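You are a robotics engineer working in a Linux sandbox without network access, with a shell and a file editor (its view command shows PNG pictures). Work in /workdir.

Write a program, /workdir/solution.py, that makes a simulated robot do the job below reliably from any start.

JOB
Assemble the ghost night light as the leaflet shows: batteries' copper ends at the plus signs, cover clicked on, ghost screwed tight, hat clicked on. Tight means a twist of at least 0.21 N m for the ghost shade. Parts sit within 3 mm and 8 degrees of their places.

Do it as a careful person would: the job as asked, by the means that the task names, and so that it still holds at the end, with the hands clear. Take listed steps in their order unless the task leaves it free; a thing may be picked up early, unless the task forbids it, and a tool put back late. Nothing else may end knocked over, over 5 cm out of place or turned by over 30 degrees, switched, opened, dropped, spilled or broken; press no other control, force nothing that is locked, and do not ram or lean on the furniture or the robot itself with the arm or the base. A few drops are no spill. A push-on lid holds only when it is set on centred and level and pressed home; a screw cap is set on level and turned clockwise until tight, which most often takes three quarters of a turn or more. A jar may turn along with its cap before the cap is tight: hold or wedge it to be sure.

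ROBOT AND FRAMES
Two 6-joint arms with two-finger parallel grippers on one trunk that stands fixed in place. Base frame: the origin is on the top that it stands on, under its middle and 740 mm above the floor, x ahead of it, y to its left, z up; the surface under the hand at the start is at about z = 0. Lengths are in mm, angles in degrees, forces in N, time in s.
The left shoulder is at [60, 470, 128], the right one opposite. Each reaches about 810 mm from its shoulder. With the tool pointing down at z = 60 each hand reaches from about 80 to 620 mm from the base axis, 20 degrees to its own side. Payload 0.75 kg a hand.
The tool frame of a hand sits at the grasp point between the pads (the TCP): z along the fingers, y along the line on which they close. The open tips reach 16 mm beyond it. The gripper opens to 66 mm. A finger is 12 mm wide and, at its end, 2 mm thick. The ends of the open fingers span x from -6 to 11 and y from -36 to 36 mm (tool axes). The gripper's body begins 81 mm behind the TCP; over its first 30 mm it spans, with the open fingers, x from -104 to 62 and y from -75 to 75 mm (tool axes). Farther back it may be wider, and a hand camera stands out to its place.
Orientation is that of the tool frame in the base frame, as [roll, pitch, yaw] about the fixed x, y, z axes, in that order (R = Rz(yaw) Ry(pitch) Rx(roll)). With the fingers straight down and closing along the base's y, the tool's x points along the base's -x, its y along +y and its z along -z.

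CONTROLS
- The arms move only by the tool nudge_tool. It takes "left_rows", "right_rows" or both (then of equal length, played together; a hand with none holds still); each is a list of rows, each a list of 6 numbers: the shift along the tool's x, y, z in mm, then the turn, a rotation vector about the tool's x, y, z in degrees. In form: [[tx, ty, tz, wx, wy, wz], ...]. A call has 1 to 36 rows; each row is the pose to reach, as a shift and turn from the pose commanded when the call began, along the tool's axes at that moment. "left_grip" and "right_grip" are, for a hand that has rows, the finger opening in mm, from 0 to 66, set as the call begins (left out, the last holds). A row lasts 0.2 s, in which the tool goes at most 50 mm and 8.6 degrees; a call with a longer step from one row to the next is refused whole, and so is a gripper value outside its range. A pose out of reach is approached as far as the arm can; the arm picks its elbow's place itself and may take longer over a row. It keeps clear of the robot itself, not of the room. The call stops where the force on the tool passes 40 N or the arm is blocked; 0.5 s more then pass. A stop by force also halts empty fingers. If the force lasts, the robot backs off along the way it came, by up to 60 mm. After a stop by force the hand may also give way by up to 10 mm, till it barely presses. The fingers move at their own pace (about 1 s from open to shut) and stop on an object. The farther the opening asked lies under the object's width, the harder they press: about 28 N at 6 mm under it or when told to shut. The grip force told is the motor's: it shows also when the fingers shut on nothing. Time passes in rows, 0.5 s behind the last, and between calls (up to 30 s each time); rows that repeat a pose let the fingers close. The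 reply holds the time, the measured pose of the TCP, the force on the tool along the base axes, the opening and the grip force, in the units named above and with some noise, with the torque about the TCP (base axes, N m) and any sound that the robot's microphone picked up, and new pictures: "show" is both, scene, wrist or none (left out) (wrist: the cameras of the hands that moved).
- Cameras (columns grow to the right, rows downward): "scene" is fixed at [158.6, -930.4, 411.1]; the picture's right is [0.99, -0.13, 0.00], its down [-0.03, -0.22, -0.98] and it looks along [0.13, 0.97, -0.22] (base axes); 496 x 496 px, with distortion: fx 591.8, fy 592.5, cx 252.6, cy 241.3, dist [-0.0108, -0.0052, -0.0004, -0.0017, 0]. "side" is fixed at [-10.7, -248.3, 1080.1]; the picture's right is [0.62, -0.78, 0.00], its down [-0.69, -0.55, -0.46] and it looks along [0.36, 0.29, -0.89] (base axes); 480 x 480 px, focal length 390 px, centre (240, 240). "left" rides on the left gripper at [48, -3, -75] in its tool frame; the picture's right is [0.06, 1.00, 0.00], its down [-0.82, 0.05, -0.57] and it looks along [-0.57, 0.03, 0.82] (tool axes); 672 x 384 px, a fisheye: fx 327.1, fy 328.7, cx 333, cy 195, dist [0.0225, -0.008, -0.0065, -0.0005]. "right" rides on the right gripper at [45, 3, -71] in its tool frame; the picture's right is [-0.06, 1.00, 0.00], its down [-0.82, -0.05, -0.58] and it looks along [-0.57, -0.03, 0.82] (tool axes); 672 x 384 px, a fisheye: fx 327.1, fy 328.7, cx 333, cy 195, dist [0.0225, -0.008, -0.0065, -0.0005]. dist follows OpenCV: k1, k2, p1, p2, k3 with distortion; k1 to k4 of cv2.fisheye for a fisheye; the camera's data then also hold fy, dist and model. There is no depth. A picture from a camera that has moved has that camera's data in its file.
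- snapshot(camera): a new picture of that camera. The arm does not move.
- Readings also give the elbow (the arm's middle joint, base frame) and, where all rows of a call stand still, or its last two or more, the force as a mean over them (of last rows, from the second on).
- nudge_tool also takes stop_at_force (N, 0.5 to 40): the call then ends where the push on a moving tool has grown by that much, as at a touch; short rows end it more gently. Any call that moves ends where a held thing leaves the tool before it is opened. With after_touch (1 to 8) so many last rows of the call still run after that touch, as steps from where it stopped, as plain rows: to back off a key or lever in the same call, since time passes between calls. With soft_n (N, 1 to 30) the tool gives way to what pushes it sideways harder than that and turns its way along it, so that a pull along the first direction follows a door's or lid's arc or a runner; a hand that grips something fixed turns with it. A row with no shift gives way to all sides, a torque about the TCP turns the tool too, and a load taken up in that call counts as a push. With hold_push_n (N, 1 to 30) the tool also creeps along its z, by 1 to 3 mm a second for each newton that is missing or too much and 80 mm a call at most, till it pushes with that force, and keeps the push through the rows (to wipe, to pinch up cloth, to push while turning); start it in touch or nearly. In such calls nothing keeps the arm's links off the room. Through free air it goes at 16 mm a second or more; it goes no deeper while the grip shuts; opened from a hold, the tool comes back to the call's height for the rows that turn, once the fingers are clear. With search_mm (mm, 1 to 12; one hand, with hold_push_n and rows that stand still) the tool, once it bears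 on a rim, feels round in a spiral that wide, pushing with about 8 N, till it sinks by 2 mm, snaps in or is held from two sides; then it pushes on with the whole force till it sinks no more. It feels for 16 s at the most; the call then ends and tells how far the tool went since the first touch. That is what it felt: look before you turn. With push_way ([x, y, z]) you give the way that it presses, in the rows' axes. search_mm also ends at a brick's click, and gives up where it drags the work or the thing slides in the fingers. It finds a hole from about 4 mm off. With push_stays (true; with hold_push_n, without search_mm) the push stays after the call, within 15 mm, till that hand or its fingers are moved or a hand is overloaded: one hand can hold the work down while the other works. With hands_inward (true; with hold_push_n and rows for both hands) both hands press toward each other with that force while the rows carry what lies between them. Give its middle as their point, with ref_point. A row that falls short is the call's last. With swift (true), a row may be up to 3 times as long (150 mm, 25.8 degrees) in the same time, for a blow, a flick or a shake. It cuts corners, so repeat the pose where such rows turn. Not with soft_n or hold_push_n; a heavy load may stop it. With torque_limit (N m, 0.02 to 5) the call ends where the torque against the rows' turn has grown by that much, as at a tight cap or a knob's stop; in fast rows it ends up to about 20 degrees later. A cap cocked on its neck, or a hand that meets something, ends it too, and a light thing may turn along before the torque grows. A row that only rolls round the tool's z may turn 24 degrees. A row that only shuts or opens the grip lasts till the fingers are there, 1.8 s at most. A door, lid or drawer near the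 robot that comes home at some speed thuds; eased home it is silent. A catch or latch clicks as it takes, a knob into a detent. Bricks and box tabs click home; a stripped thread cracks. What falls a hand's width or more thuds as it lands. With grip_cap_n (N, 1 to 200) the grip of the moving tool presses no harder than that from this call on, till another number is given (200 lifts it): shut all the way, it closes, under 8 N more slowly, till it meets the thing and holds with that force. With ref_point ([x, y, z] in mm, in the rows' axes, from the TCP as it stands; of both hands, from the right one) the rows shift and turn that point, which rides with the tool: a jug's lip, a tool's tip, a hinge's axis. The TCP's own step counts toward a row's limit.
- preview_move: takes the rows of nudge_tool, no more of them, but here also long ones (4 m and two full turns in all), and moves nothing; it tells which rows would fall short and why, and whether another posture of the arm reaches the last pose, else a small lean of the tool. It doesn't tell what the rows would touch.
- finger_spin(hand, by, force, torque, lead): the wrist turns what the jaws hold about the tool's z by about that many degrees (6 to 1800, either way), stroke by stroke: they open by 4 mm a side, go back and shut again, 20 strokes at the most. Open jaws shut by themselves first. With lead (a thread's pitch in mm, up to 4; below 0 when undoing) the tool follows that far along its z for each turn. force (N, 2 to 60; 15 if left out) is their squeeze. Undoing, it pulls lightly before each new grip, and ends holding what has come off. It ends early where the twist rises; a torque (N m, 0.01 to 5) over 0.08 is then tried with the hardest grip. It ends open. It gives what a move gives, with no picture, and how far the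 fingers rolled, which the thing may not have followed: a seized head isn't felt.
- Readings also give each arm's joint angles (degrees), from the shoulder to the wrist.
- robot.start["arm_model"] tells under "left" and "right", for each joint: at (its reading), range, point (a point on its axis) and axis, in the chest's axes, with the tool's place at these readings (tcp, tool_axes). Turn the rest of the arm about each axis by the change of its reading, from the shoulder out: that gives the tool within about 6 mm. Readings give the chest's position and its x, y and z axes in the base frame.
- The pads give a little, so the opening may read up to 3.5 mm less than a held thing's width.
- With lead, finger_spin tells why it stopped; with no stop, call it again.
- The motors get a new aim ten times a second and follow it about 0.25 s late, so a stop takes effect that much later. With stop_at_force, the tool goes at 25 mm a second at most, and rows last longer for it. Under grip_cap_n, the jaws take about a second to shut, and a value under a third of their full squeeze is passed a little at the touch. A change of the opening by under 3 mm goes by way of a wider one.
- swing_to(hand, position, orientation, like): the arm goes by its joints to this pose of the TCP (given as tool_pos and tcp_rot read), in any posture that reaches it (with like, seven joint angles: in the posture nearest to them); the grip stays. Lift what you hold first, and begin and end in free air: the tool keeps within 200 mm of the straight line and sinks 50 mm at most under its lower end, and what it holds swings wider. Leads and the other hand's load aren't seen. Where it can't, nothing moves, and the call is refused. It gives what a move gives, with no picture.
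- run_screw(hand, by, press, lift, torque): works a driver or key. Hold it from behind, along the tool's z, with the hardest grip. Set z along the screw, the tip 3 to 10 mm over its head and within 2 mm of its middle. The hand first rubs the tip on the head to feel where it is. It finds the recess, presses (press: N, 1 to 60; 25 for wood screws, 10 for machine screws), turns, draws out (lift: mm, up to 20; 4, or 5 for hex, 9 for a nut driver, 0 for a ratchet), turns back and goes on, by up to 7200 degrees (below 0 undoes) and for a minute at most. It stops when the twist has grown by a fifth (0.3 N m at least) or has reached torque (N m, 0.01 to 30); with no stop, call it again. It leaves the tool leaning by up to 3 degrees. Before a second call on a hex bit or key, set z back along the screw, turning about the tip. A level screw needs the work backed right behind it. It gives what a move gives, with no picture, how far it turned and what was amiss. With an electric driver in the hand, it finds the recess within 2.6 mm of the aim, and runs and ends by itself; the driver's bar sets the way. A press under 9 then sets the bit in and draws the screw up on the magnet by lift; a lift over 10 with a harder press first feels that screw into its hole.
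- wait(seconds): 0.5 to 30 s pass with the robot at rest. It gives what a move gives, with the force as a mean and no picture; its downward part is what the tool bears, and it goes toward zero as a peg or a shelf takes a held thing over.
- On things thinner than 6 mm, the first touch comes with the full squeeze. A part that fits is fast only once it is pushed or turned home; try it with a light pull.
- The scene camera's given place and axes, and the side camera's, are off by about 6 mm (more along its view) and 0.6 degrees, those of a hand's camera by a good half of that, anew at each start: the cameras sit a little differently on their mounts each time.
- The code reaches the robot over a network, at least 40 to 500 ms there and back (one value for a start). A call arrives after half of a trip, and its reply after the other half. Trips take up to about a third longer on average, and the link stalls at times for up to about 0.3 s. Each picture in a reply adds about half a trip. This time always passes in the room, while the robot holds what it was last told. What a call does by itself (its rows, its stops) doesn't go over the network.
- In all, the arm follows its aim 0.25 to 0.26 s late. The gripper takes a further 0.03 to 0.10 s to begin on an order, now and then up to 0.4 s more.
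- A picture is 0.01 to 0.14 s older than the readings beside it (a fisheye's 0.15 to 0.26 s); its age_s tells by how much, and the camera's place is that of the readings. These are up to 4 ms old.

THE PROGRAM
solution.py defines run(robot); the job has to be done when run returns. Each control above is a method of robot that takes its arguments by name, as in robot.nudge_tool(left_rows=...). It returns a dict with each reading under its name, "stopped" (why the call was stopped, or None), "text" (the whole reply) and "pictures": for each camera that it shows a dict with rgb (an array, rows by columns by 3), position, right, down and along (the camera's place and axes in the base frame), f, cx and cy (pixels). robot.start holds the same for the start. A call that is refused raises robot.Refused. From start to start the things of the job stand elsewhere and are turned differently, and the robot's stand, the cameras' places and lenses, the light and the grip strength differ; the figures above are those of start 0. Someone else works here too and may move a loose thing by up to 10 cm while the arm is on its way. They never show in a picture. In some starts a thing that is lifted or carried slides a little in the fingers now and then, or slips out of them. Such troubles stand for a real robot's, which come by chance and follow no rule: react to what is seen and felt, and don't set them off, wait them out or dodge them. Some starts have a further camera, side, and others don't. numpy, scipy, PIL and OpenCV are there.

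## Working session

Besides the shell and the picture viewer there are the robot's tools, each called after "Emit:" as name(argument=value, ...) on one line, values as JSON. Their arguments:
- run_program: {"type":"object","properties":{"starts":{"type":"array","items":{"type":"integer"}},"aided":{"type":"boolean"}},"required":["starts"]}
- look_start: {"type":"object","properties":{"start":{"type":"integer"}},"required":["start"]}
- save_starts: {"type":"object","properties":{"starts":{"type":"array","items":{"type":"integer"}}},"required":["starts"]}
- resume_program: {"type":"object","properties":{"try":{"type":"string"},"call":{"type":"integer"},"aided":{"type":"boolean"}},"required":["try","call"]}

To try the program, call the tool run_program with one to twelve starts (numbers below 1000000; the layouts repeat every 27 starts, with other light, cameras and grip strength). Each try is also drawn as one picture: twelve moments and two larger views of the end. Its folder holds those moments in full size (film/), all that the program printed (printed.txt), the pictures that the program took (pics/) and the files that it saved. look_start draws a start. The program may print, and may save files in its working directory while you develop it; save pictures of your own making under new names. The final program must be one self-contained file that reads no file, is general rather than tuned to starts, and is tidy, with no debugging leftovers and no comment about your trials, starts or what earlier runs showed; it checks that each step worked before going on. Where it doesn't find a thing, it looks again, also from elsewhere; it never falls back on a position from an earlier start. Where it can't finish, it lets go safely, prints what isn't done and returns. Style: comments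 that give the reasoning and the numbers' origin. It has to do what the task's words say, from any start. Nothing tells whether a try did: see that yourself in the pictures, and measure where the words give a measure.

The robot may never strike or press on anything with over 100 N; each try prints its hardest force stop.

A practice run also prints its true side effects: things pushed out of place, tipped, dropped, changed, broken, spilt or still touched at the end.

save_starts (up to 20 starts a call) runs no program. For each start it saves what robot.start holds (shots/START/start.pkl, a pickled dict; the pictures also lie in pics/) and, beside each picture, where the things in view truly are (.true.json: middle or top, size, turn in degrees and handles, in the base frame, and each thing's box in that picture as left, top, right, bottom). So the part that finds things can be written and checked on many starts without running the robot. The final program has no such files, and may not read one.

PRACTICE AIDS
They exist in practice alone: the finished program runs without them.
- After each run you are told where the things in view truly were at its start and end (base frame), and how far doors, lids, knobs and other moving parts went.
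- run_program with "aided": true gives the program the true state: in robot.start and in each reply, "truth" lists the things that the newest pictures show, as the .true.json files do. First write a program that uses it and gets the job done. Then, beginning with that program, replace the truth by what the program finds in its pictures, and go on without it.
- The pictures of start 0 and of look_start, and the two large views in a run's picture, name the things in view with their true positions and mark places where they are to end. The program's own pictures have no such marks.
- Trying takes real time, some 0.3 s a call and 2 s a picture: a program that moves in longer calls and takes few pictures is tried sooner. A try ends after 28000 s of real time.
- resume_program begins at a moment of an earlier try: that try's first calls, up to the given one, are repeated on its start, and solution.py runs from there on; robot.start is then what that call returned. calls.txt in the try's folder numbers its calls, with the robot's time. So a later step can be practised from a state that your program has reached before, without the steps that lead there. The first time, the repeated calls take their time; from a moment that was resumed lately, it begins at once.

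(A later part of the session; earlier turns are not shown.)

View /workdir/pics/m.png

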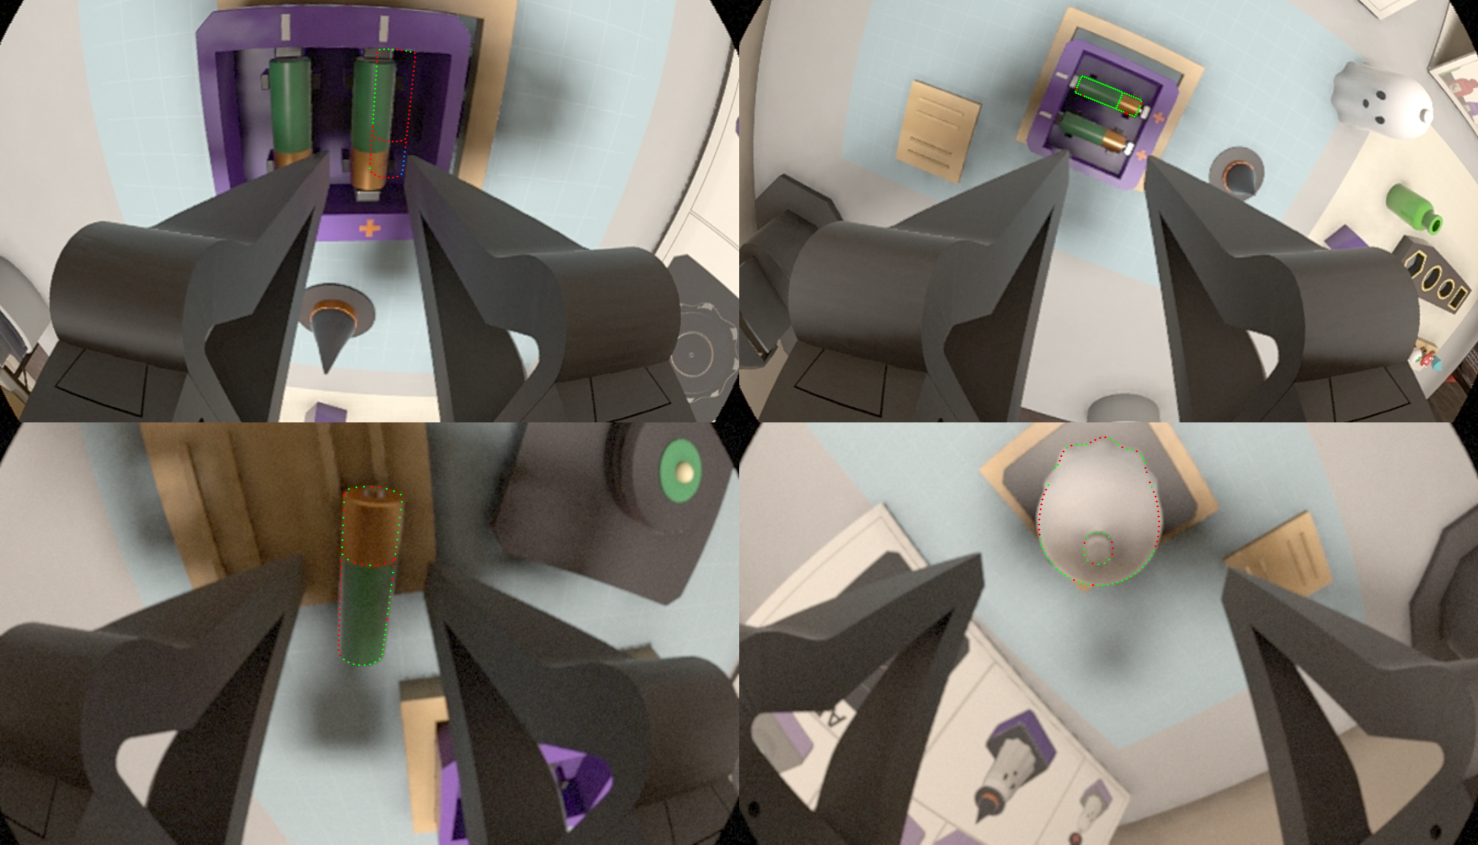

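```bash
cd /workdir && wc -l src/*.py && cat src/50_hand.py
```

```text
   74 src/10_geometry.py
  106 src/20_shapes.py
   97 src/25_models.py
  188 src/30_picture.py
  130 src/40_kin.py
  185 src/50_hand.py
   93 src/60_parts.py
  170 src/65_bench.py
   56 src/68_grasp.py
  298 src/70_job.py
 1397 total
# ------------------------------------------------------------------ the hand

TIP = 16.0
WIDE_OPEN = 66.0
# An aim may lie this much nearer to the arm's limits than the pose that it is to bring about.
SLACK = 9.0


def read_pose(reply, side):
    pose = shift(reply[side + "_tool_pos"])
    pose[:3, :3] = Rotation.from_euler("xyz", reply[side + "_tcp_rot"], degrees=True).as_matrix()
    return pose


def camera_pose(data):
    pose = shift(data["position"])
    pose[:3, :3] = Rotation.from_matrix(np.c_[data["right"], data["down"], data["along"]]).as_matrix()
    return pose


def between(start, end, pace, angle=7.5):
    """Poses from start to end, `pace` mm and `angle` degrees apart at most (a row may turn 8.6).
    The tool rolls the long way round where the last joint's stop is in the short one."""
    relative = inv(start) @ end
    spin = np.arctan2(relative[1, 0] - relative[0, 1], relative[0, 0] + relative[1, 1]) / DEG
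    ends = joints_for(start), joints_for(end)
    if all(joints is not None for joints in ends):
        roll = (ends[1] - ends[0]) @ (1, 0, 0, -0.5, 0, -1)
        spin = roll + wrapped(spin - roll)
    swing = to_step(relative @ turn(Z * -spin))
    count = int(max(norm(swing[:3]) / pace, np.hypot(norm(swing[3:]), spin) / angle)) + 1
    return [start @ from_step(swing * part) @ turn(Z * spin * part) for part in np.arange(1, count + 1) / count]


class Stopped(Exception):
    """The robot broke off a move: it met something, or lost what it held."""


class Hand:
    """The left hand with its camera. Its methods take true poses. Rows count from the
    pose last commanded, which no reply tells, so it is kept here as `aim`."""

    def __init__(self, robot):
        self.robot = robot
        self.calibration = Calibration()
        self.sounds = ""
        self.take(robot.start)
        self.aim = self.reading
        self.given_mount = inv(self.reading) @ camera_pose(robot.start["pictures"]["left"])
        self.mount = self.given_mount
        self.mount_errors = []

    def take(self, reply):
        self.reply = reply
        self.reading = read_pose(reply, "left")
        self.opening = reply["left_grip_width"]
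        # On the way down, the joints' friction shows as 5 N of push.
        self.push = reply["left_ft_force"][2] - 5
        self.sounds += " " + reply.get("heard", "")
        return reply

    @property
    def pose(self):
        return self.calibration.true(self.reading)

    @property
    def eye(self):
        return carry(self.pose, self.mount[:3, 3])

    @property
    def lag(self):
        """How far the tool stays above its aim."""
        return self.reading[2, 3] - self.aim[2, 3]

    def look(self, at_fingers=False):
        """A picture with its true pose. The camera sits some mm off its given place on the
        hand; the fingers' edges, while nothing is near them, tell where."""
        data = self.robot.snapshot(camera="left")["pictures"]["left"]
        self.reading = camera_pose(data) @ inv(self.given_mount)
        picture = Picture(data)
        if at_fingers:
            edges, expected = FingerEdges(self.opening), inv(self.given_mount)
            fit = picture.fit(edges, expected, (4, 4, 4, 0.2, 0.2, 0.2), picture.slide(edges, expected, 40)[1],
                              (20, 14, 10, 6, 4, 2, 2))
            if fit.match > 0.6:
                self.mount_errors.append(gap(inv(fit.pose), self.given_mount))
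                self.mount = moved(self.given_mount, np.median(self.mount_errors, 0))
        picture.reading, picture.pose = self.reading, self.pose @ self.mount
        for shape in finger_shapes(self.opening):
            picture.hide(shape, inv(self.mount))
        return picture

    def send(self, aims, grip=None, **options):
        """Command these poses, a row each."""
        if grip is not None:
            options["left_grip"] = float(np.clip(grip, 0, WIDE_OPEN))
        for start in range(0, len(aims), 36):
            part = aims[start:start + 36]
            rows = [to_step(inv(self.aim) @ aim).tolist() for aim in part]
            if self.take(self.robot.nudge_tool(left_rows=rows, **options))["stopped"]:
                self.aim = self.reading
                raise Stopped(self.reply["stopped"])
            self.aim = part[-1]
            options.pop("left_grip", None)

    def travel(self, *poses, pace=35.0, **options):
        """Pass through poses. Two rows at rest at the end let the arm catch up."""
        aims = [self.aim]
        for pose in poses:
            for aim in between(aims[-1], self.calibration.reading(within_reach(pose)), pace):
                aims += between(aims[-1], within_reach(aim, SLACK), pace + 1, 8.4)
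        self.send(aims[1:] + aims[-1:] * 2, **options)

    def nudge(self, step, pace=8.0, **options):
        """Move the aim by a step along the base's axes, so that the joints' lag carries over."""
        aims = between(self.aim, within_reach(moved(self.aim, np.asarray(step, float)), SLACK), pace)
        self.send(aims + aims[-1:], **options)

    def approach(self, goal, **options):
        self.nudge(gap(goal, self.pose), **options)

    def miss(self, goal, point):
        return gap(goal @ shift(point), self.pose @ shift(point))

    def swing(self, offset, point):
        """The step that turns the hand about its wrist so that a point of the tool moves by offset."""
        arm = self.aim[:3, 2] * HAND
        angle = np.cross(arm, offset) / (HAND * (HAND + point[2]))
        return np.r_[np.cross(angle, arm), angle / DEG]

    def steering(self, goal, point):
        """The step that brings a point of the tool plumb over where goal has it. The big joints stick
        and then jump by 1 to 2 mm, so the last bit is made by swinging the hand about its wrist."""
        miss = self.miss(goal, point) * (1, 1, 0, 1, 1, 1)
        if norm(miss[:2]) > 3 or norm(miss[3:5]) > 2.5:
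            return gap(goal, self.pose) * (1, 1, 0, 1, 1, 1)
        return self.swing(miss[:3], point) + miss * (0, 0, 0, 0, 0, 1)

    def align(self, goal, within, sink=False):
        """Get the fingertips plumb over their goal and, with `sink`, down to its height."""
        for _ in range(6 if sink else 4):
            miss = self.miss(goal, Z * 10)
            drop = miss[2] if sink and miss[2] < -1.2 else 0
            if norm(miss[:2]) < within and abs(miss[5]) < 2 and not drop:
                return
            self.nudge(self.steering(goal, Z * 10) + (0, 0, 0.8 * drop, 0, 0, 0))

    def back_out(self, start, height):
        """Rise plumb from start. On turning back the joints break loose one by one, which would
        drag the fingers 4 mm sideways, and the light base with them: so the first bit is steered."""
        for _ in range(8):
            if self.pose[2, 3] < start[2, 3] + 9:
                self.nudge(self.steering(start, Z * 10) + (0, 0, 4, 0, 0, 0))
        self.nudge((0, 0, start[2, 3] + height - self.pose[2, 3], 0, 0, 0), pace=10)

    def ease_off(self):
        """Take the push off, and a little more than the friction's share: else the fingertips drag what
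        they bear on as they open. The joints give 1 mm for 2 N."""
        self.nudge((0, 0, max(self.push + 7, 0) / 2, 0, 0, 0))

    def stir(self, goal, point):
        """Swing a point of the tool over where goal has it, and round that in a spiral."""
        middle = self.miss(goal, point)[:3] * (1, 1, 0)
        offsets = [carry(turn(Z * 45 * row), X * 3.5 * np.sin(row * np.pi / 24)) for row in range(25)]
        self.send([moved(self.aim, self.swing(middle + offset, point)) for offset in offsets])

    def roll(self, angle, pace, lead=0.0, **options):
        """Turn about the tool's z, clockwise as seen from above, going in by `lead` mm a turn."""
        angles = np.linspace(0, angle, int(np.ceil(abs(angle) / pace)) + 1)[1:]
        self.send([self.aim @ shift(0, 0, lead * part / 360) @ turn(Z * part) for part in angles], **options)

    def grip(self, opening, **options):
        """Set the fingers; they take up to 1.4 s."""
        self.send([self.aim] * 5, grip=opening, **options)
        return self.opening


def park_right_arm(robot):
    """The job takes one hand; the other goes to its own side if it stands over the work."""
    start = read_pose(robot.start, "right")
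    if start[1, 3] > -300:
        poses = between(start, tool_pose((320, -420, 240), 0), 45)
        robot.nudge_tool(right_rows=[to_step(inv(start) @ pose).tolist() for pose in poses[:36]])
```

```bash
cd /workdir && cat src/70_job.py
```

```text
# ------------------------------------------------------------------- the job

# The last joint turns 175 degrees either way.
STROKE_END = 165.0
# The job asks for 0.21 N m. The cover is twisted out of its snap from about 0.35.
TIGHT = 0.265
PUSH = -99


class Job:
    """The steps of the leaflet. `kind` is the part being worked on, `held` its pose in the hand."""

    def __init__(self, robot):
        self.hand = Hand(robot)
        self.bench = Bench(self.hand)
        self.kind = self.held = self.taken_from = self.last_seen = None

    # Picking up and carrying

    def watch(self, reach, spread=None):
        """See the part again where it should lie: someone may have moved it."""
        pose = spot(self.hand.look(), self.kind.shape, self.last_seen, reach, spread or self.kind.spread)
        if pose is None:
            raise Trouble(f"the {self.kind.name} isn't where it was")
        self.last_seen = pose
        return pose

    def measure_battery(self, heading):
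        """A battery may lie on the wooden rest, or with one end on it: look from both its sides."""
        sightings = []
        above = tool_pose(self.last_seen[:3, 3] + Z * 135, heading, -8)
        for side in (-1, 1):
            move = self.hand.travel if sightings else self.bench.cross_to
            move(above @ shift(0, 25 * side, 0) @ turn(X * 14 * side))
            sightings.append((self.watch(30), self.hand.eye))
        self.last_seen = triangulated_battery(sightings)
        return self.last_seen[2, 3]

    def watch_battery(self, reach, height):
        """Its size in the picture tells a battery's height only from close by; then it is about
        as good as the height that was measured, and their mean is good to 0.7 mm."""
        pose, eye = self.watch(reach, (8, 8, 4, 0.01, 0.05, 10)), self.hand.eye
        if norm(pose[:3, 3] - eye) < 120:
            height = (height + pose[2, 3]) / 2
        self.last_seen = along_sight(pose, eye, height if height > BATTERY_RADIUS + 1.8 else BATTERY_RADIUS)
        return self.last_seen

    def fetch(self):
        hand, kind = self.hand, self.kind
        self.last_seen = self.bench.claim(kind, self.last_seen)
        heading, opening = choose_grasp(kind, self.last_seen, self.bench.obstacles())
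        move, watch = self.bench.cross_to, self.watch
        if kind is BATTERY:
            move, watch = hand.travel, partial(self.watch_battery, height=self.measure_battery(heading))
        # From this far back the fingertips are 10 mm over the part's top.
        clear = kind.top - kind.grip_height + TIP + 10
        move(grasp_at(kind, self.last_seen, heading) @ shift(0, 0, -clear - 35), grip=opening)
        # The joints' lag stays the same only while they keep moving one way, so each move goes down.
        # They creep on by the last 1.5 mm.
        for back, reach in ((clear, 30), (8, 20), (1.5, 12)):
            goal = within_reach(grasp_at(kind, watch(reach), heading) @ shift(0, 0, -back))
            hand.approach(goal)
            hand.align(goal @ shift(0, 0, max(goal[2, 3] - hand.pose[2, 3], 0)), 0.8 if back < 5 else 2.0, sink=back < 5)
        pose = watch(8)
        self.taken_from = hand.pose
        held = centred(kind, inv(hand.pose) @ pose)
        if abs(hand.grip(0) - kind.width) > 3.5:
            hand.grip(opening)
            raise Trouble(f"the fingers missed the {kind.name}")
        self.held = held

    def holding(self):
        if self.held is not None and self.hand.opening < self.kind.width - 8:
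            self.last_seen, self.held = self.hand.pose, None
        return self.held is not None

    def carry_to(self, goal):
        self.bench.carry_to(goal, carry(self.held, self.kind.shape.points))

    def put_back(self):
        self.carry_to(raised(self.taken_from, 20))
        self.hand.approach(raised(self.taken_from, 2), pace=4)
        self.let_go(self.kind.openings[-1])

    def let_go(self, opening, rise=70):
        self.last_seen, self.held = self.hand.pose, None
        self.hand.grip(opening)
        self.hand.back_out(self.last_seen, rise)

    # Putting in place. A seat is a part's pose in the base's axes.

    def inspect(self):
        """See how the part sits in the fingers, where it may slide or swing, and the base past it."""
        hand, kind = self.hand, self.kind
        picture = hand.look()
        unmoved = (1.5, 0.3, 3, 0.01, 0.05, 1) if kind is BATTERY else (1.5, 0.3, 1, 0.5, 4, 3)
        for reach, spread in ((8, unmoved), (40, (6, 0.5, 6, 1, 12, 10))):
            pose = spot(picture, kind.shape, hand.pose @ self.held, reach, spread, within=self.held)
            if pose is not None:
                held = inv(hand.pose) @ pose
                if kind is BATTERY and abs(held[2, 3] - self.held[2, 3] - 0.7) < 2.2:
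                    held = along_sight(held, hand.mount[:3, 3], self.held[2, 3])
                self.held = held
                picture.hide(kind.shape, inv(hand.mount) @ self.held)
                self.bench.sight_base(picture)
                return
        self.put_back()
        raise Trouble(f"the {kind.name} doesn't sit right in the fingers")

    def tool_for(self, seat):
        return self.bench.base @ seat @ inv(self.held)

    def easiest(self, seats):
        """Of seats that come to the same, the one that suits the wrist best."""
        seats = [seat for seat in seats if reachable(self.tool_for(seat))]
        if not seats:
            self.put_back()
            raise Trouble(f"the {self.kind.name} can't be brought to its place as it is held")
        return min(seats, key=lambda seat: norm(joints_for(self.tool_for(seat))[[3, 5]] * (3, 1)))

    def hover(self, seat, heights):
        """Bring the part down over its seat, looking again at each height."""
        self.carry_to(raised(self.tool_for(seat), heights[0]))
        for height in heights[1:]:
            self.inspect()
            self.hand.approach(raised(self.tool_for(seat), height))

    def height_over(self, seat):
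        return (self.hand.pose @ self.held)[2, 3] - seat[2, 3]

    def lower(self, seat, push, till=-12.0):
        """Go down in small steps till the part snaps in, bears `push` N or is `till` mm over
        its seat. True if it snapped."""
        hand = self.hand
        while "snap" not in hand.sounds and self.height_over(seat) > till and hand.push < push and hand.lag < 16:
            # Once the part bears on something, steering would only build up a push to the side.
            free = self.height_over(seat) > 4 and hand.push < 4
            hand.nudge(hand.steering(self.tool_for(seat), self.held[:3, 3]) * 0.8 * free + (0, 0, -2, 0, 0, 0))
        return "snap" in hand.sounds

    def snap_in(self, seat, push, stir=False):
        """Press the part home, or lift it off again. The snaps take half of the `push` allowed."""
        hand = self.hand
        hand.sounds = ""
        if stir and not self.lower(seat, 4) and self.height_over(seat) > 2:
            hand.stir(self.tool_for(seat), self.held[:3, 3])
        self.lower(seat, push)
        hand.ease_off()
        if "snap" not in hand.sounds:
            hand.back_out(hand.pose, 25)
        return "snap" in hand.sounds

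    def check(self, seat):
        """See that the part is in its seat, and count it as fitted."""
        hand, bench, kind = self.hand, self.bench, self.kind
        for view in [None] + BASE_VIEWS:
            picture = bench.view((*bench.base[:2, 3], CROSSING_HEIGHT + 30), *view[1:]) if view else hand.look()
            pose = spot(picture, kind.shape, bench.base @ seat, 10, (3, 3, 0.1, 0.1, 0.1, kind.spread[5]))
            if pose is not None and apart(pose, bench.base @ seat) < 3:
                bench.fitted.append((kind, seat))
                return
        raise Trouble(f"the {kind.name} doesn't sit in its place")

    # The steps

    def insert_battery(self):
        bed = len(self.bench.fitted)
        seat = shift((-BED_X, BED_X)[bed], 0, BATTERY_SEAT) @ turn(Z * 90 * self.bench.plus_ends[bed])
        # A battery's roll is of no account: take the one that leaves the jaws level.
        across = Y * np.sign(self.held[1, 1])
        self.held = moved(self.held, np.r_[0, 0, 0, np.cross(self.held[:3, 1], across) / DEG])
        # The bed's slanting contacts take it from 5 mm toward plus to 3 mm toward minus.
        aim = self.easiest([seat @ shift(X)])
        self.hover(aim, (55, 32, 20))
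        if not self.snap_in(aim, 14):
            self.put_back()
            raise Trouble("the battery didn't snap in")
        self.let_go(20)
        self.check(seat)

    def close_cover(self):
        """The cover looks square, but the plug under it is oblong: each try is a quarter turn on."""
        seat = self.easiest([raised(turn(Z * yaw), COVER_SEAT) for yaw in (0, 180)])
        self.hover(seat, (50, 28, 15))
        if not self.snap_in(seat, 14, stir=True):
            self.held = self.held @ turn(Z * 90)
            raise Trouble("the cover didn't snap on")
        self.let_go(55, 90)
        self.check(seat)
        self.bench.shape = CLOSED_SHAPE
        self.bench.sight_base(self.hand.look())

    def set_ghost(self):
        seat = self.easiest([raised(turn(Z * yaw), GHOST_LOOSE) for yaw in range(0, 360, 15)])
        self.hover(seat, (55, 32, 19))
        # The neck goes 6 mm into the ghost before the threads meet. It sinks the last bit by itself, and so sits level.
        self.hand.sounds = ""
        self.lower(seat, 5, till=2.5)
        self.hand.ease_off()
        if self.height_over(seat) > 4.5:
            self.hand.back_out(self.hand.pose, 25)
            raise Trouble("the ghost didn't go over the neck")
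        self.let_go(WIDE_OPEN)
        self.screw(seat)

    @property
    def wrist(self):
        """The last joint's angle: it falls as the hand turns clockwise."""
        return joints_for(self.hand.reading)[5]

    def twist(self, angle, pace, torque):
        """Turn the ghost on, following its thread. True if the twist rose by `torque`."""
        hand = self.hand
        aim, wrist = hand.aim, joints_for(hand.aim)[5]
        try:
            hand.roll(min(angle, wrist + STROKE_END), pace, THREAD_PITCH, torque_limit=torque)
        except Stopped:
            pass
        stopped = "torque" in (hand.reply["stopped"] or "")
        # A stop drops the aim, and the torque counts from a call's start: so take up the aim again,
        # a little short of where the wrist is, which leaves it slack.
        angle = wrist - self.wrist - 0.5
        hand.send([aim @ shift(0, 0, THREAD_PITCH * angle / 360) @ turn(Z * angle)] * 2)
        return stopped

    def screw(self, seat):
        """Take the ghost again, upright and on the thread's axis, and turn it stroke by stroke."""
        hand, base = self.hand, self.bench.base
        self.last_seen = base @ seat
        heading = bearing(base[:3, 3] - SHOULDER) + STROKE_END - 3

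        def grasp():
            return tool_pose(self.last_seen[:3, 3] + Z * GHOST.grip_height, heading)

        hand.travel(raised(grasp(), 85), raised(grasp(), 58))
        for back in (25, 2):
            self.watch(15)
            hand.approach(raised(grasp(), back))
        # The twist only rises over the thread's last 30 degrees; the height is seen to 1 mm.
        free_run = (min(self.watch(8)[2, 3], GHOST_LOOSE) - GHOST_SEAT - 0.8) / THREAD_PITCH * 360
        stops, turned = 0, 0.0
        for _ in range(6):
            hand.align(grasp(), 0.4)
            if abs(hand.grip(0) - GHOST.width) > 4:
                raise Trouble("the fingers missed the ghost")
            hand.sounds = ""
            sunk = 0
            while stops < 2 and self.wrist > 12 - STROKE_END:
                before = self.wrist
                if turned < free_run - 15:
                    if self.twist(min(free_run - turned, 216), 6, 0.15):
                        free_run = 0
                else:
                    # Some 8 N of push keep the cover in its snap under the twist.
                    while not stops and hand.push < PUSH and sunk < 20:
                        hand.nudge((0, 0, -2, 0, 0, 0))
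                        sunk += 2
                    # Slow, as the stop comes 0.15 s late. A second, lighter try shows that it was the thread's.
                    stops = stops + 1 if self.twist(45, 1.25, 0.18 if stops else TIGHT) else 0
                turned += before - self.wrist
            hand.nudge((0, 0, sunk, 0, 0, 0))
            if stops >= 2:
                self.let_go(WIDE_OPEN, 90)
                return self.check(raised(level(seat, 0) @ turn(Z * -turned), GHOST_SEAT))
            hand.grip(WIDE_OPEN)
            hand.roll(joints_for(hand.aim)[5] - STROKE_END, 20)
        raise Trouble("the ghost doesn't come tight")

    def put_hat(self):
        seat = self.easiest([raised(turn(Z * yaw), GHOST_SEAT + HAT_ON_GHOST) for yaw in range(0, 360, 15)])
        self.hover(seat, (50, 30, 18))
        if not self.snap_in(seat, 8):
            raise Trouble("the hat didn't snap on")
        self.let_go(38, 80)
        self.check(seat)

    def install(self, kind, step):
        self.kind, self.last_seen = kind, None
        for _ in range(8):
            try:
                if not self.holding():
                    self.fetch()
                return step()
            except (Trouble, Stopped) as trouble:
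                why = trouble
                if "no loose" in str(why):
                    break
        raise Trouble(why)

    def assemble(self):
        self.bench.survey()
        self.install(BATTERY, self.insert_battery)
        self.install(BATTERY, self.insert_battery)
        self.install(COVER, self.close_cover)
        self.install(GHOST, self.set_ghost)
        self.install(HAT, self.put_hat)
```

```bash
cd /workdir && cat src/60_parts.py src/65_bench.py src/68_grasp.py
```

```text
# ----------------------------------------------------------------- the parts

class Kind:
    """A kind of thing. `seed` is the colour by which it is first spotted, with that patch's
    area in mm2; `yaws` are the turns to try, within the shape's symmetry; `rest` is the height of
    its origin on the table; `spread` how far a true pose may be from a good guess."""

    def __init__(self, name, shape, seed, yaws, rest, spread, grip_height=0.0, width=0.0, openings=()):
        self.name, self.shape, self.seed, self.rest, self.spread = name, shape, seed, rest, spread
        self.lies = [raised(turn(Z * yaw), rest) for yaw in yaws]
        self.grip_height, self.width, self.openings = grip_height, width, openings
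        self.top = shape.points[:, 2].max()


# The grip heights put the fingertips 5 mm under a battery's axis, 2 mm over the cover's plate
# and the hat's brim, and on the ghost's straight wall. Widths are as the gripper reads them.
BASE = Kind("base", base_shape(), ("purple", 7000), range(0, 180, 10), 0, (15, 15, 15, 4, 4, 8))
BATTERY = Kind("battery", BATTERY_SHAPE, ("green", 450), range(0, 360, 15), BATTERY_RADIUS, (8, 8, 1.5, 0.01, 3, 10),
               11, 13.2, (32, 23))
COVER = Kind("cover", COVER_SHAPE, ("green", 260), range(0, 90, 9), 0, (8, 8, 3, 2, 2, 10), 26, 39.6, (58,))
GHOST = Kind("ghost", GHOST_SHAPE, None, (0, 13, 27), 0, (8, 8, 1.5, 0.4, 0.4, 10), 64, 51.7, (66,))
HAT = Kind("hat", HAT_SHAPE, None, (0,), 0, (8, 8, 2, 1, 1, 0.01), 21, 26.6, (46,))


def on_bench(place):
    """In front of the robot and within the left arm's stretch."""
    return place[0] > 20 and 120 < norm(place[:2] - SHOULDER[:2]) < 760


def spot(picture, shape, guess, reach, spread, **options):
    """The shape's true pose if it shows within `reach` pixels of a guess, else None. Things in
    plain sight match by 0.55 or more, an empty place by 0.5 at most."""
    expected = inv(picture.pose) @ guess
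    fit = picture.fit(shape, expected, spread, picture.slide(shape, expected, reach)[1], **options)
    return picture.pose @ fit.pose if fit.match > 0.52 and fit.seen > 0.35 else None


def search(picture, kind, lies=None):
    """Every such thing that the picture seems to show, as (quality, pose), the surest first."""
    shape, to_camera, eye = kind.shape, inv(picture.pose), picture.pose[:3, 3]

    def laid(lie, point, pixel):
        point = carry(lie, point)
        return shift(picture.ground(pixel, point[2]) - point) @ lie

    def slid(pose, reach):
        score, found = picture.slide(shape, to_camera @ pose, reach)
        return score, laid(pose, shape.middle, picture.pixels(carry(found, shape.middle)))

    if kind.seed:
        colour, area = kind.seed
        point = next(layer.points.mean(0) for layer in shape.layers if layer.colour == colour)
        pixels = [pixel for pixel, size in picture.blobs(colour)
                  if 0.1 < size * (norm(picture.ground(pixel, point[2]) - eye) / picture.focal[0]) ** 2 / area < 3]
    else:
        point = shape.middle
        pixels = np.mgrid[16:picture.width:40, 12:picture.height:40].reshape(2, -1).T
        pixels = pixels[picture.in_sight(pixels)]
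    rough = []
    for pixel in pixels:
        guesses = [laid(lie, point, pixel) for lie in lies or kind.lies]
        if on_bench(guesses[0][:3, 3]) and norm(guesses[0][:3, 3] - eye) < 620:
            rough.append(max((slid(guess, 22) for guess in guesses), key=first))
    found = []
    for _, pose in sorted(rough, key=first, reverse=True)[:6]:
        fit = picture.fit(shape, to_camera @ slid(pose, 6)[1], kind.spread, reaches=(5, 4, 3, 2, 2))
        # Chance edges reach a quality of about 0.3, the things themselves 0.5 to 0.95.
        quality = fit.match * picture.slide(shape, fit.pose, 0)[0]
        if quality > 0.38 and fit.seen > 0.5 and picture.colour_match(shape, fit.pose) > 0.05:
            found.append((quality, picture.pose @ fit.pose))
    return sorted(found, key=first, reverse=True)


def along_sight(pose, eye, height):
    """The pose, moved along the line of sight till its z is `height`."""
    ray = pose[:3, 3] - eye
    return shift(ray * (height - pose[2, 3]) / ray[2]) @ pose


def triangulated_battery(sightings):
    """A battery's pose from pairs of a pose seen and the camera's place. One picture
    tells only the directions to its ends well, as its glossy sides blur its size."""
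    ends = []
    for end in (-25 * X, 25 * X):
        rays = unit(np.array([carry(pose, end) - eye for pose, eye in sightings]))
        across = np.eye(3) - rays[:, :, None] * rays[:, None]
        ends.append(np.linalg.solve(across.sum(0), sum(part @ eye for part, (_, eye) in zip(across, sightings))))
    axis = unit(ends[1] - ends[0])
    slope = np.arcsin(axis[2]) / DEG
    # The slope is good to 1.5 degrees: within twice that, it lies level.
    return shift(np.mean(ends, 0)) @ turn(Z * bearing(axis)) @ turn(Y * -slope * (abs(slope) > 3))


# ----------------------------------------------------------------- the bench

class Trouble(Exception):
    """A step didn't work out, and may be tried again."""


# The tallest thing is the ghost on the base (131 mm); with the TCP at this height the fingertips clear it well.
CROSSING_HEIGHT = 190.0
# Place, heading and lean. Between them these views show all that the left arm reaches
# in front of the robot at least twice, and stay short of the leaflets at the back.
LOOKOUTS = [((400, 360, 250), -90, -22), ((390, 150, 230), -90, -12), ((210, 130, 240), -90, -15),
            ((220, 330, 250), -90, -25), ((300, 230, 250), 0, -20), ((320, 230, 230), -180, -10)]
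MORE_LOOKOUTS = [((340, 90, 210), -40, -5), ((260, 60, 210), -110, -5), ((240, 200, 210), -170, -5),
                 ((260, 380, 210), -170, -10), ((300, 360, 220), 70, -10), ((370, 330, 210), 15, -5),
                 ((370, 190, 210), -10, -5)]
# Close views of the base from all sides, as offsets from it: they bring out the wrist's errors.
BASE_VIEWS = [((10, 10, 150), -160, -10), ((0, 0, 155), -90, -20), ((0, 0, 170), 0, -20), ((-25, -25, 150), 40, 0)]


def apart(pose, other):
    return norm(pose[:3, 3] - other[:3, 3])


class Bench:
    """What is known of the things on the table, and the looking that it takes."""

    def __init__(self, hand):
        self.hand = hand
        self.shape = BASE.shape
        self.play = np.eye(4)
        self.loose = []
        self.fitted = []
        self.plus_ends = None

    @property
    def base(self):
        """The base as last seen: it has about 1 mm of play in its frame."""
        return self.hand.calibration.base @ self.play

    def cross_to(self, goal, **options):
        """Up, across and down."""
        ends = [raised(pose, CROSSING_HEIGHT - pose[2, 3]) for pose in (self.hand.pose, goal) if pose[2, 3] < CROSSING_HEIGHT]
        self.hand.travel(*ends, goal, **options)

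    def carry_to(self, goal, load):
        """Take a part, whose points in the tool's axes are `load`, slowly and no higher than
        what stands along the way calls for: should it slip, it doesn't fall far."""
        hand, obstacles = self.hand, self.obstacles()
        poses = [hand.pose] + [within_reach(pose) for pose in between(hand.pose, raised(goal, hand.pose[2, 3] - goal[2, 3]), 18)]
        heights = []
        for pose in poses:
            points = carry(pose, np.vstack([load, finger_points(hand.opening), BODY]))
            under = np.max([top * (depth_inside(outline, points[:, :2]) > -15) for outline, top in obstacles], 0)
            # The arm sags by up to 15 mm under its aim.
            heights.append(pose[2, 3] + (under - points[:, 2]).max() + 28)
        # Rise a step early and sink a step late, with no dips on the way.
        heights = np.r_[0, heights, goal[2, 3]]
        heights = np.minimum(np.maximum.accumulate(heights)[2:], np.maximum.accumulate(heights[::-1])[:1:-1])
        hand.travel(*(raised(pose, height - pose[2, 3]) for pose, height in zip(poses, heights)), goal, pace=22)

    def view(self, place, heading, lean, **options):
        try:
            self.cross_to(tool_pose(place, heading, lean))
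        except Stopped:
            pass
        return self.hand.look(**options)

    def sight_base(self, picture):
        """Find the base in a picture and learn the arm's errors from it. True if it shows."""
        hand, calibration = self.hand, self.hand.calibration
        for kind, seat in self.fitted:
            if kind in (GHOST, HAT):
                picture.hide(kind.shape, inv(picture.pose) @ self.base @ seat)
        if len(calibration.sights) < 6:
            guesses = [pose for _, pose in search(picture, BASE)[:1]]
        else:
            guesses = [calibration.base]
        for guess in guesses:
            if calibration.sights:
                if apart(guess, calibration.base) > 70:
                    continue
                guess = guess @ turn(Z * 180 * (guess[:, 0] @ calibration.base[:, 0] < 0))
            start = picture.slide(self.shape, inv(picture.pose) @ guess, 16)[1]
            fit = picture.fit(self.shape, start, (10, 10, 10, 3, 3, 3))
            if fit.match > 0.7 and fit.seen > 0.3:
                calibration.learn(picture.reading, hand.mount @ fit.pose, fit.weight)
                picture.pose = calibration.true(picture.reading) @ hand.mount
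                body = picture.fit(Shape(*self.shape.layers[1:]), inv(picture.pose) @ calibration.base,
                                   (2, 2, 0.3, 0.05, 0.05, 1), fit.pose, (3, 2, 2))
                self.play = level(inv(calibration.base) @ picture.pose @ body.pose, 0)
                return True
        return False

    def survey(self):
        """Find the base, calibrate the arm on it, read its signs and note where the parts lie."""
        hand, calibration = self.hand, self.hand.calibration
        pictures = []
        for count, lookout in enumerate(LOOKOUTS + MORE_LOOKOUTS):
            if count < len(LOOKOUTS) or len(calibration.sights) < 3:
                pictures.append(self.view(*lookout, at_fingers=True))
                self.sight_base(pictures[-1])
        if len(calibration.sights) < 2:
            raise Trouble("the night light's base isn't to be seen")
        for offset, heading, lean in BASE_VIEWS:
            hand.travel(tool_pose(self.base[:3, 3] + offset, heading, lean))
            pictures.append(hand.look())
            self.sight_base(pictures[-1])
        for picture in pictures:
            picture.pose = calibration.true(picture.reading) @ hand.mount
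        self.plus_ends = [self.plus_end(x, pictures[-len(BASE_VIEWS):]) for x in (-BED_X, BED_X)]
        self.shape = base_shape(self.plus_ends)
        for kind, count in ((BATTERY, 2), (COVER, 1), (GHOST, 1), (HAT, 1)):
            self.loose += [(kind, pose) for pose in self.agreed(kind, pictures, count)]

    def plus_end(self, x, pictures):
        """The sign of y at a bed's plus sign, which is orange where the other end is not."""
        votes = 0.0
        for picture in pictures:
            pixels = picture.pixels_of(carry(self.base, [[(x + arm, end * SIGN_Y, BASE_TOP + 0.6) for arm in (-2.5, 0, 2.5)]
                                                         for end in (-1, 1)]))
            if picture.in_sight(pixels).all():
                votes += (picture.value_at(picture.log, pixels) @ CONTRASTS["orange"]).mean(1) @ (-1, 1)
        if abs(votes) < 0.15:
            raise Trouble("the plus signs can't be read")
        return np.sign(votes)

    def agreed(self, kind, pictures, count=1):
        """Loose things that two pictures put at the same place. The drawings on the leaflet
        look like the parts, but don't lie on the table, so two views disagree about them."""
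        once, twice = [], []
        taken = [self.base @ seat for other, seat in self.fitted if other is kind]
        for picture in pictures:
            found = [pose for _, pose in search(picture, kind)
                     if all(apart(along_sight(pose, picture.pose[:3, 3], seat[2, 3]), seat) > 9 for seat in taken)]
            for pose in found:
                if any(apart(pose, other) < 10 for other in once) and all(apart(pose, other) > 11 for other in twice):
                    twice.append(pose)
            if len(twice) >= count:
                break
            once += found
        return twice[:count]

    def locate(self, kind, near=None):
        """Look for a part anew: first round where it went missing, then everywhere."""
        views = MORE_LOOKOUTS + LOOKOUTS
        if near is not None:
            def how_far(view):
                place, heading, lean = view
                return norm(carry(shift(place) @ turn(Z * heading), X * (110 + 4 * lean))[:2] - near[:2, 3])
            views = sorted(views, key=how_far)
        for pose in self.agreed(kind, (self.view(*view) for view in views)):
            self.loose = [(other, place) for other, place in self.loose if other is not kind or apart(place, pose) > 12]
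            return pose
        raise Trouble(f"no loose {kind.name} is to be seen")

    def claim(self, kind, near=None):
        """The pose of the next part to fetch; `near` is where the last try lost it."""
        for i, (other, _) in enumerate(self.loose):
            if other is kind and near is None:
                return self.loose.pop(i)[1]
        return self.locate(kind, near)

    def obstacles(self):
        """Each piece of what stands about, as its outline on the table and its height."""
        things = [(self.shape, self.base)] + [(kind.shape, pose) for kind, pose in self.loose]
        things += [(kind.shape, self.base @ seat) for kind, seat in self.fitted]
        pieces = [carry(pose, layer.points) for shape, pose in things for layer in shape.layers]
        return [(cv2.convexHull(np.float32(piece[:, :2]))[:, 0], piece[:, 2].max()) for piece in pieces]


# -------------------------------------------------------------------- grasps

# The camera mast stands on the robot's origin.
MAST = ring(55, 0, 12)[:, :2], 1000
# Points on the underside of the gripper's body and of its camera, in the tool's axes.
BODY = np.array([(x, y, -81) for x in (-104, -75, -45, -20, 20, 62) for y in (-75, -50, -25, 0, 25, 50, 75)
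                 if abs(x) + abs(y) < 131] + [(x, y, -62) for x in (35, 52, 70) for y in (-22, 0, 22)], float)


def finger_points(opening):
    edges = np.linspace(BLADE[[0, 1, 2, 2]], BLADE[[5, 4, 3, 8]], 8).reshape(-1, 3)
    return np.vstack([(np.vstack([edges, KNUCKLE]) + Y * opening / 2) * (1, side, 1) for side in (-1, 1)])


def grasp_at(kind, pose, heading):
    """The tool's pose for gripping a part; a battery is gripped across, whatever the heading."""
    if kind is BATTERY:
        heading += wrapped(bearing(pose[:, 0]) - heading, 180)
    # A single picture tells height to about 2 mm: less than that over the table means on it.
    height = pose[2, 3] if pose[2, 3] > kind.rest + 2 else kind.rest
    return within_reach(tool_pose((*pose[:2, 3], height + kind.grip_height), heading))


def grasp_cost(kind, grasp, opening, obstacles):
    if not reachable(grasp):
        return np.inf
    cost = 0.0
    # The fingers are placed to about 2 mm; the body, farther from what is aimed by, less well.
    for points, margin in ((carry(grasp, finger_points(opening)), 7), (carry(grasp, BODY), 22)):
        room = min(np.maximum(-depth_inside(outline, points[:, :2]), points[:, 2] - top).min()
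                   for outline, top in obstacles + [MAST])
        cost += 40 * max(1 - room / margin, 0) ** 2
        # The leaflets stand just behind the parts and lean back by 1 in 2: stick out little that way.
        cost += 0.5 * max((points @ (1, 0, -0.5)).max() - 430, 0)
    # Slanting jaws would tip an upright part; a battery only rolls between them.
    slant = np.mean([abs(np.arcsin(within_reach(raised(grasp, height))[2, 1])) for height in (0, 50)]) / DEG
    return cost + slant * (0.3 if kind is BATTERY else 6) + 0.03 * abs(joints_for(grasp)[5]) - 0.2 * opening


def choose_grasp(kind, pose, obstacles):
    """The heading and the opening that leave most room round the hand."""
    outward = bearing(pose[:3, 3] - SHOULDER)
    headings = bearing(pose[:, 0]) + np.array([0, 180]) if kind is BATTERY else outward + np.arange(-160, 161, 10)
    cost, heading, opening = min((grasp_cost(kind, grasp_at(kind, pose, heading), opening, obstacles), heading, opening)
                                 for heading in headings for opening in kind.openings)
    if cost == np.inf:
        raise Trouble(f"the {kind.name} lies out of reach")
    return heading, opening


def centred(kind, held):
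    """A part's pose in the hand once the jaws have squared it and pushed it to their middle."""
    axis = held[:3, 0 if kind is BATTERY else 2]
    return moved(held, np.r_[0, -held[1, 3], 0, np.cross(axis, unit(axis * (1, 0, 1))) / DEG])
```

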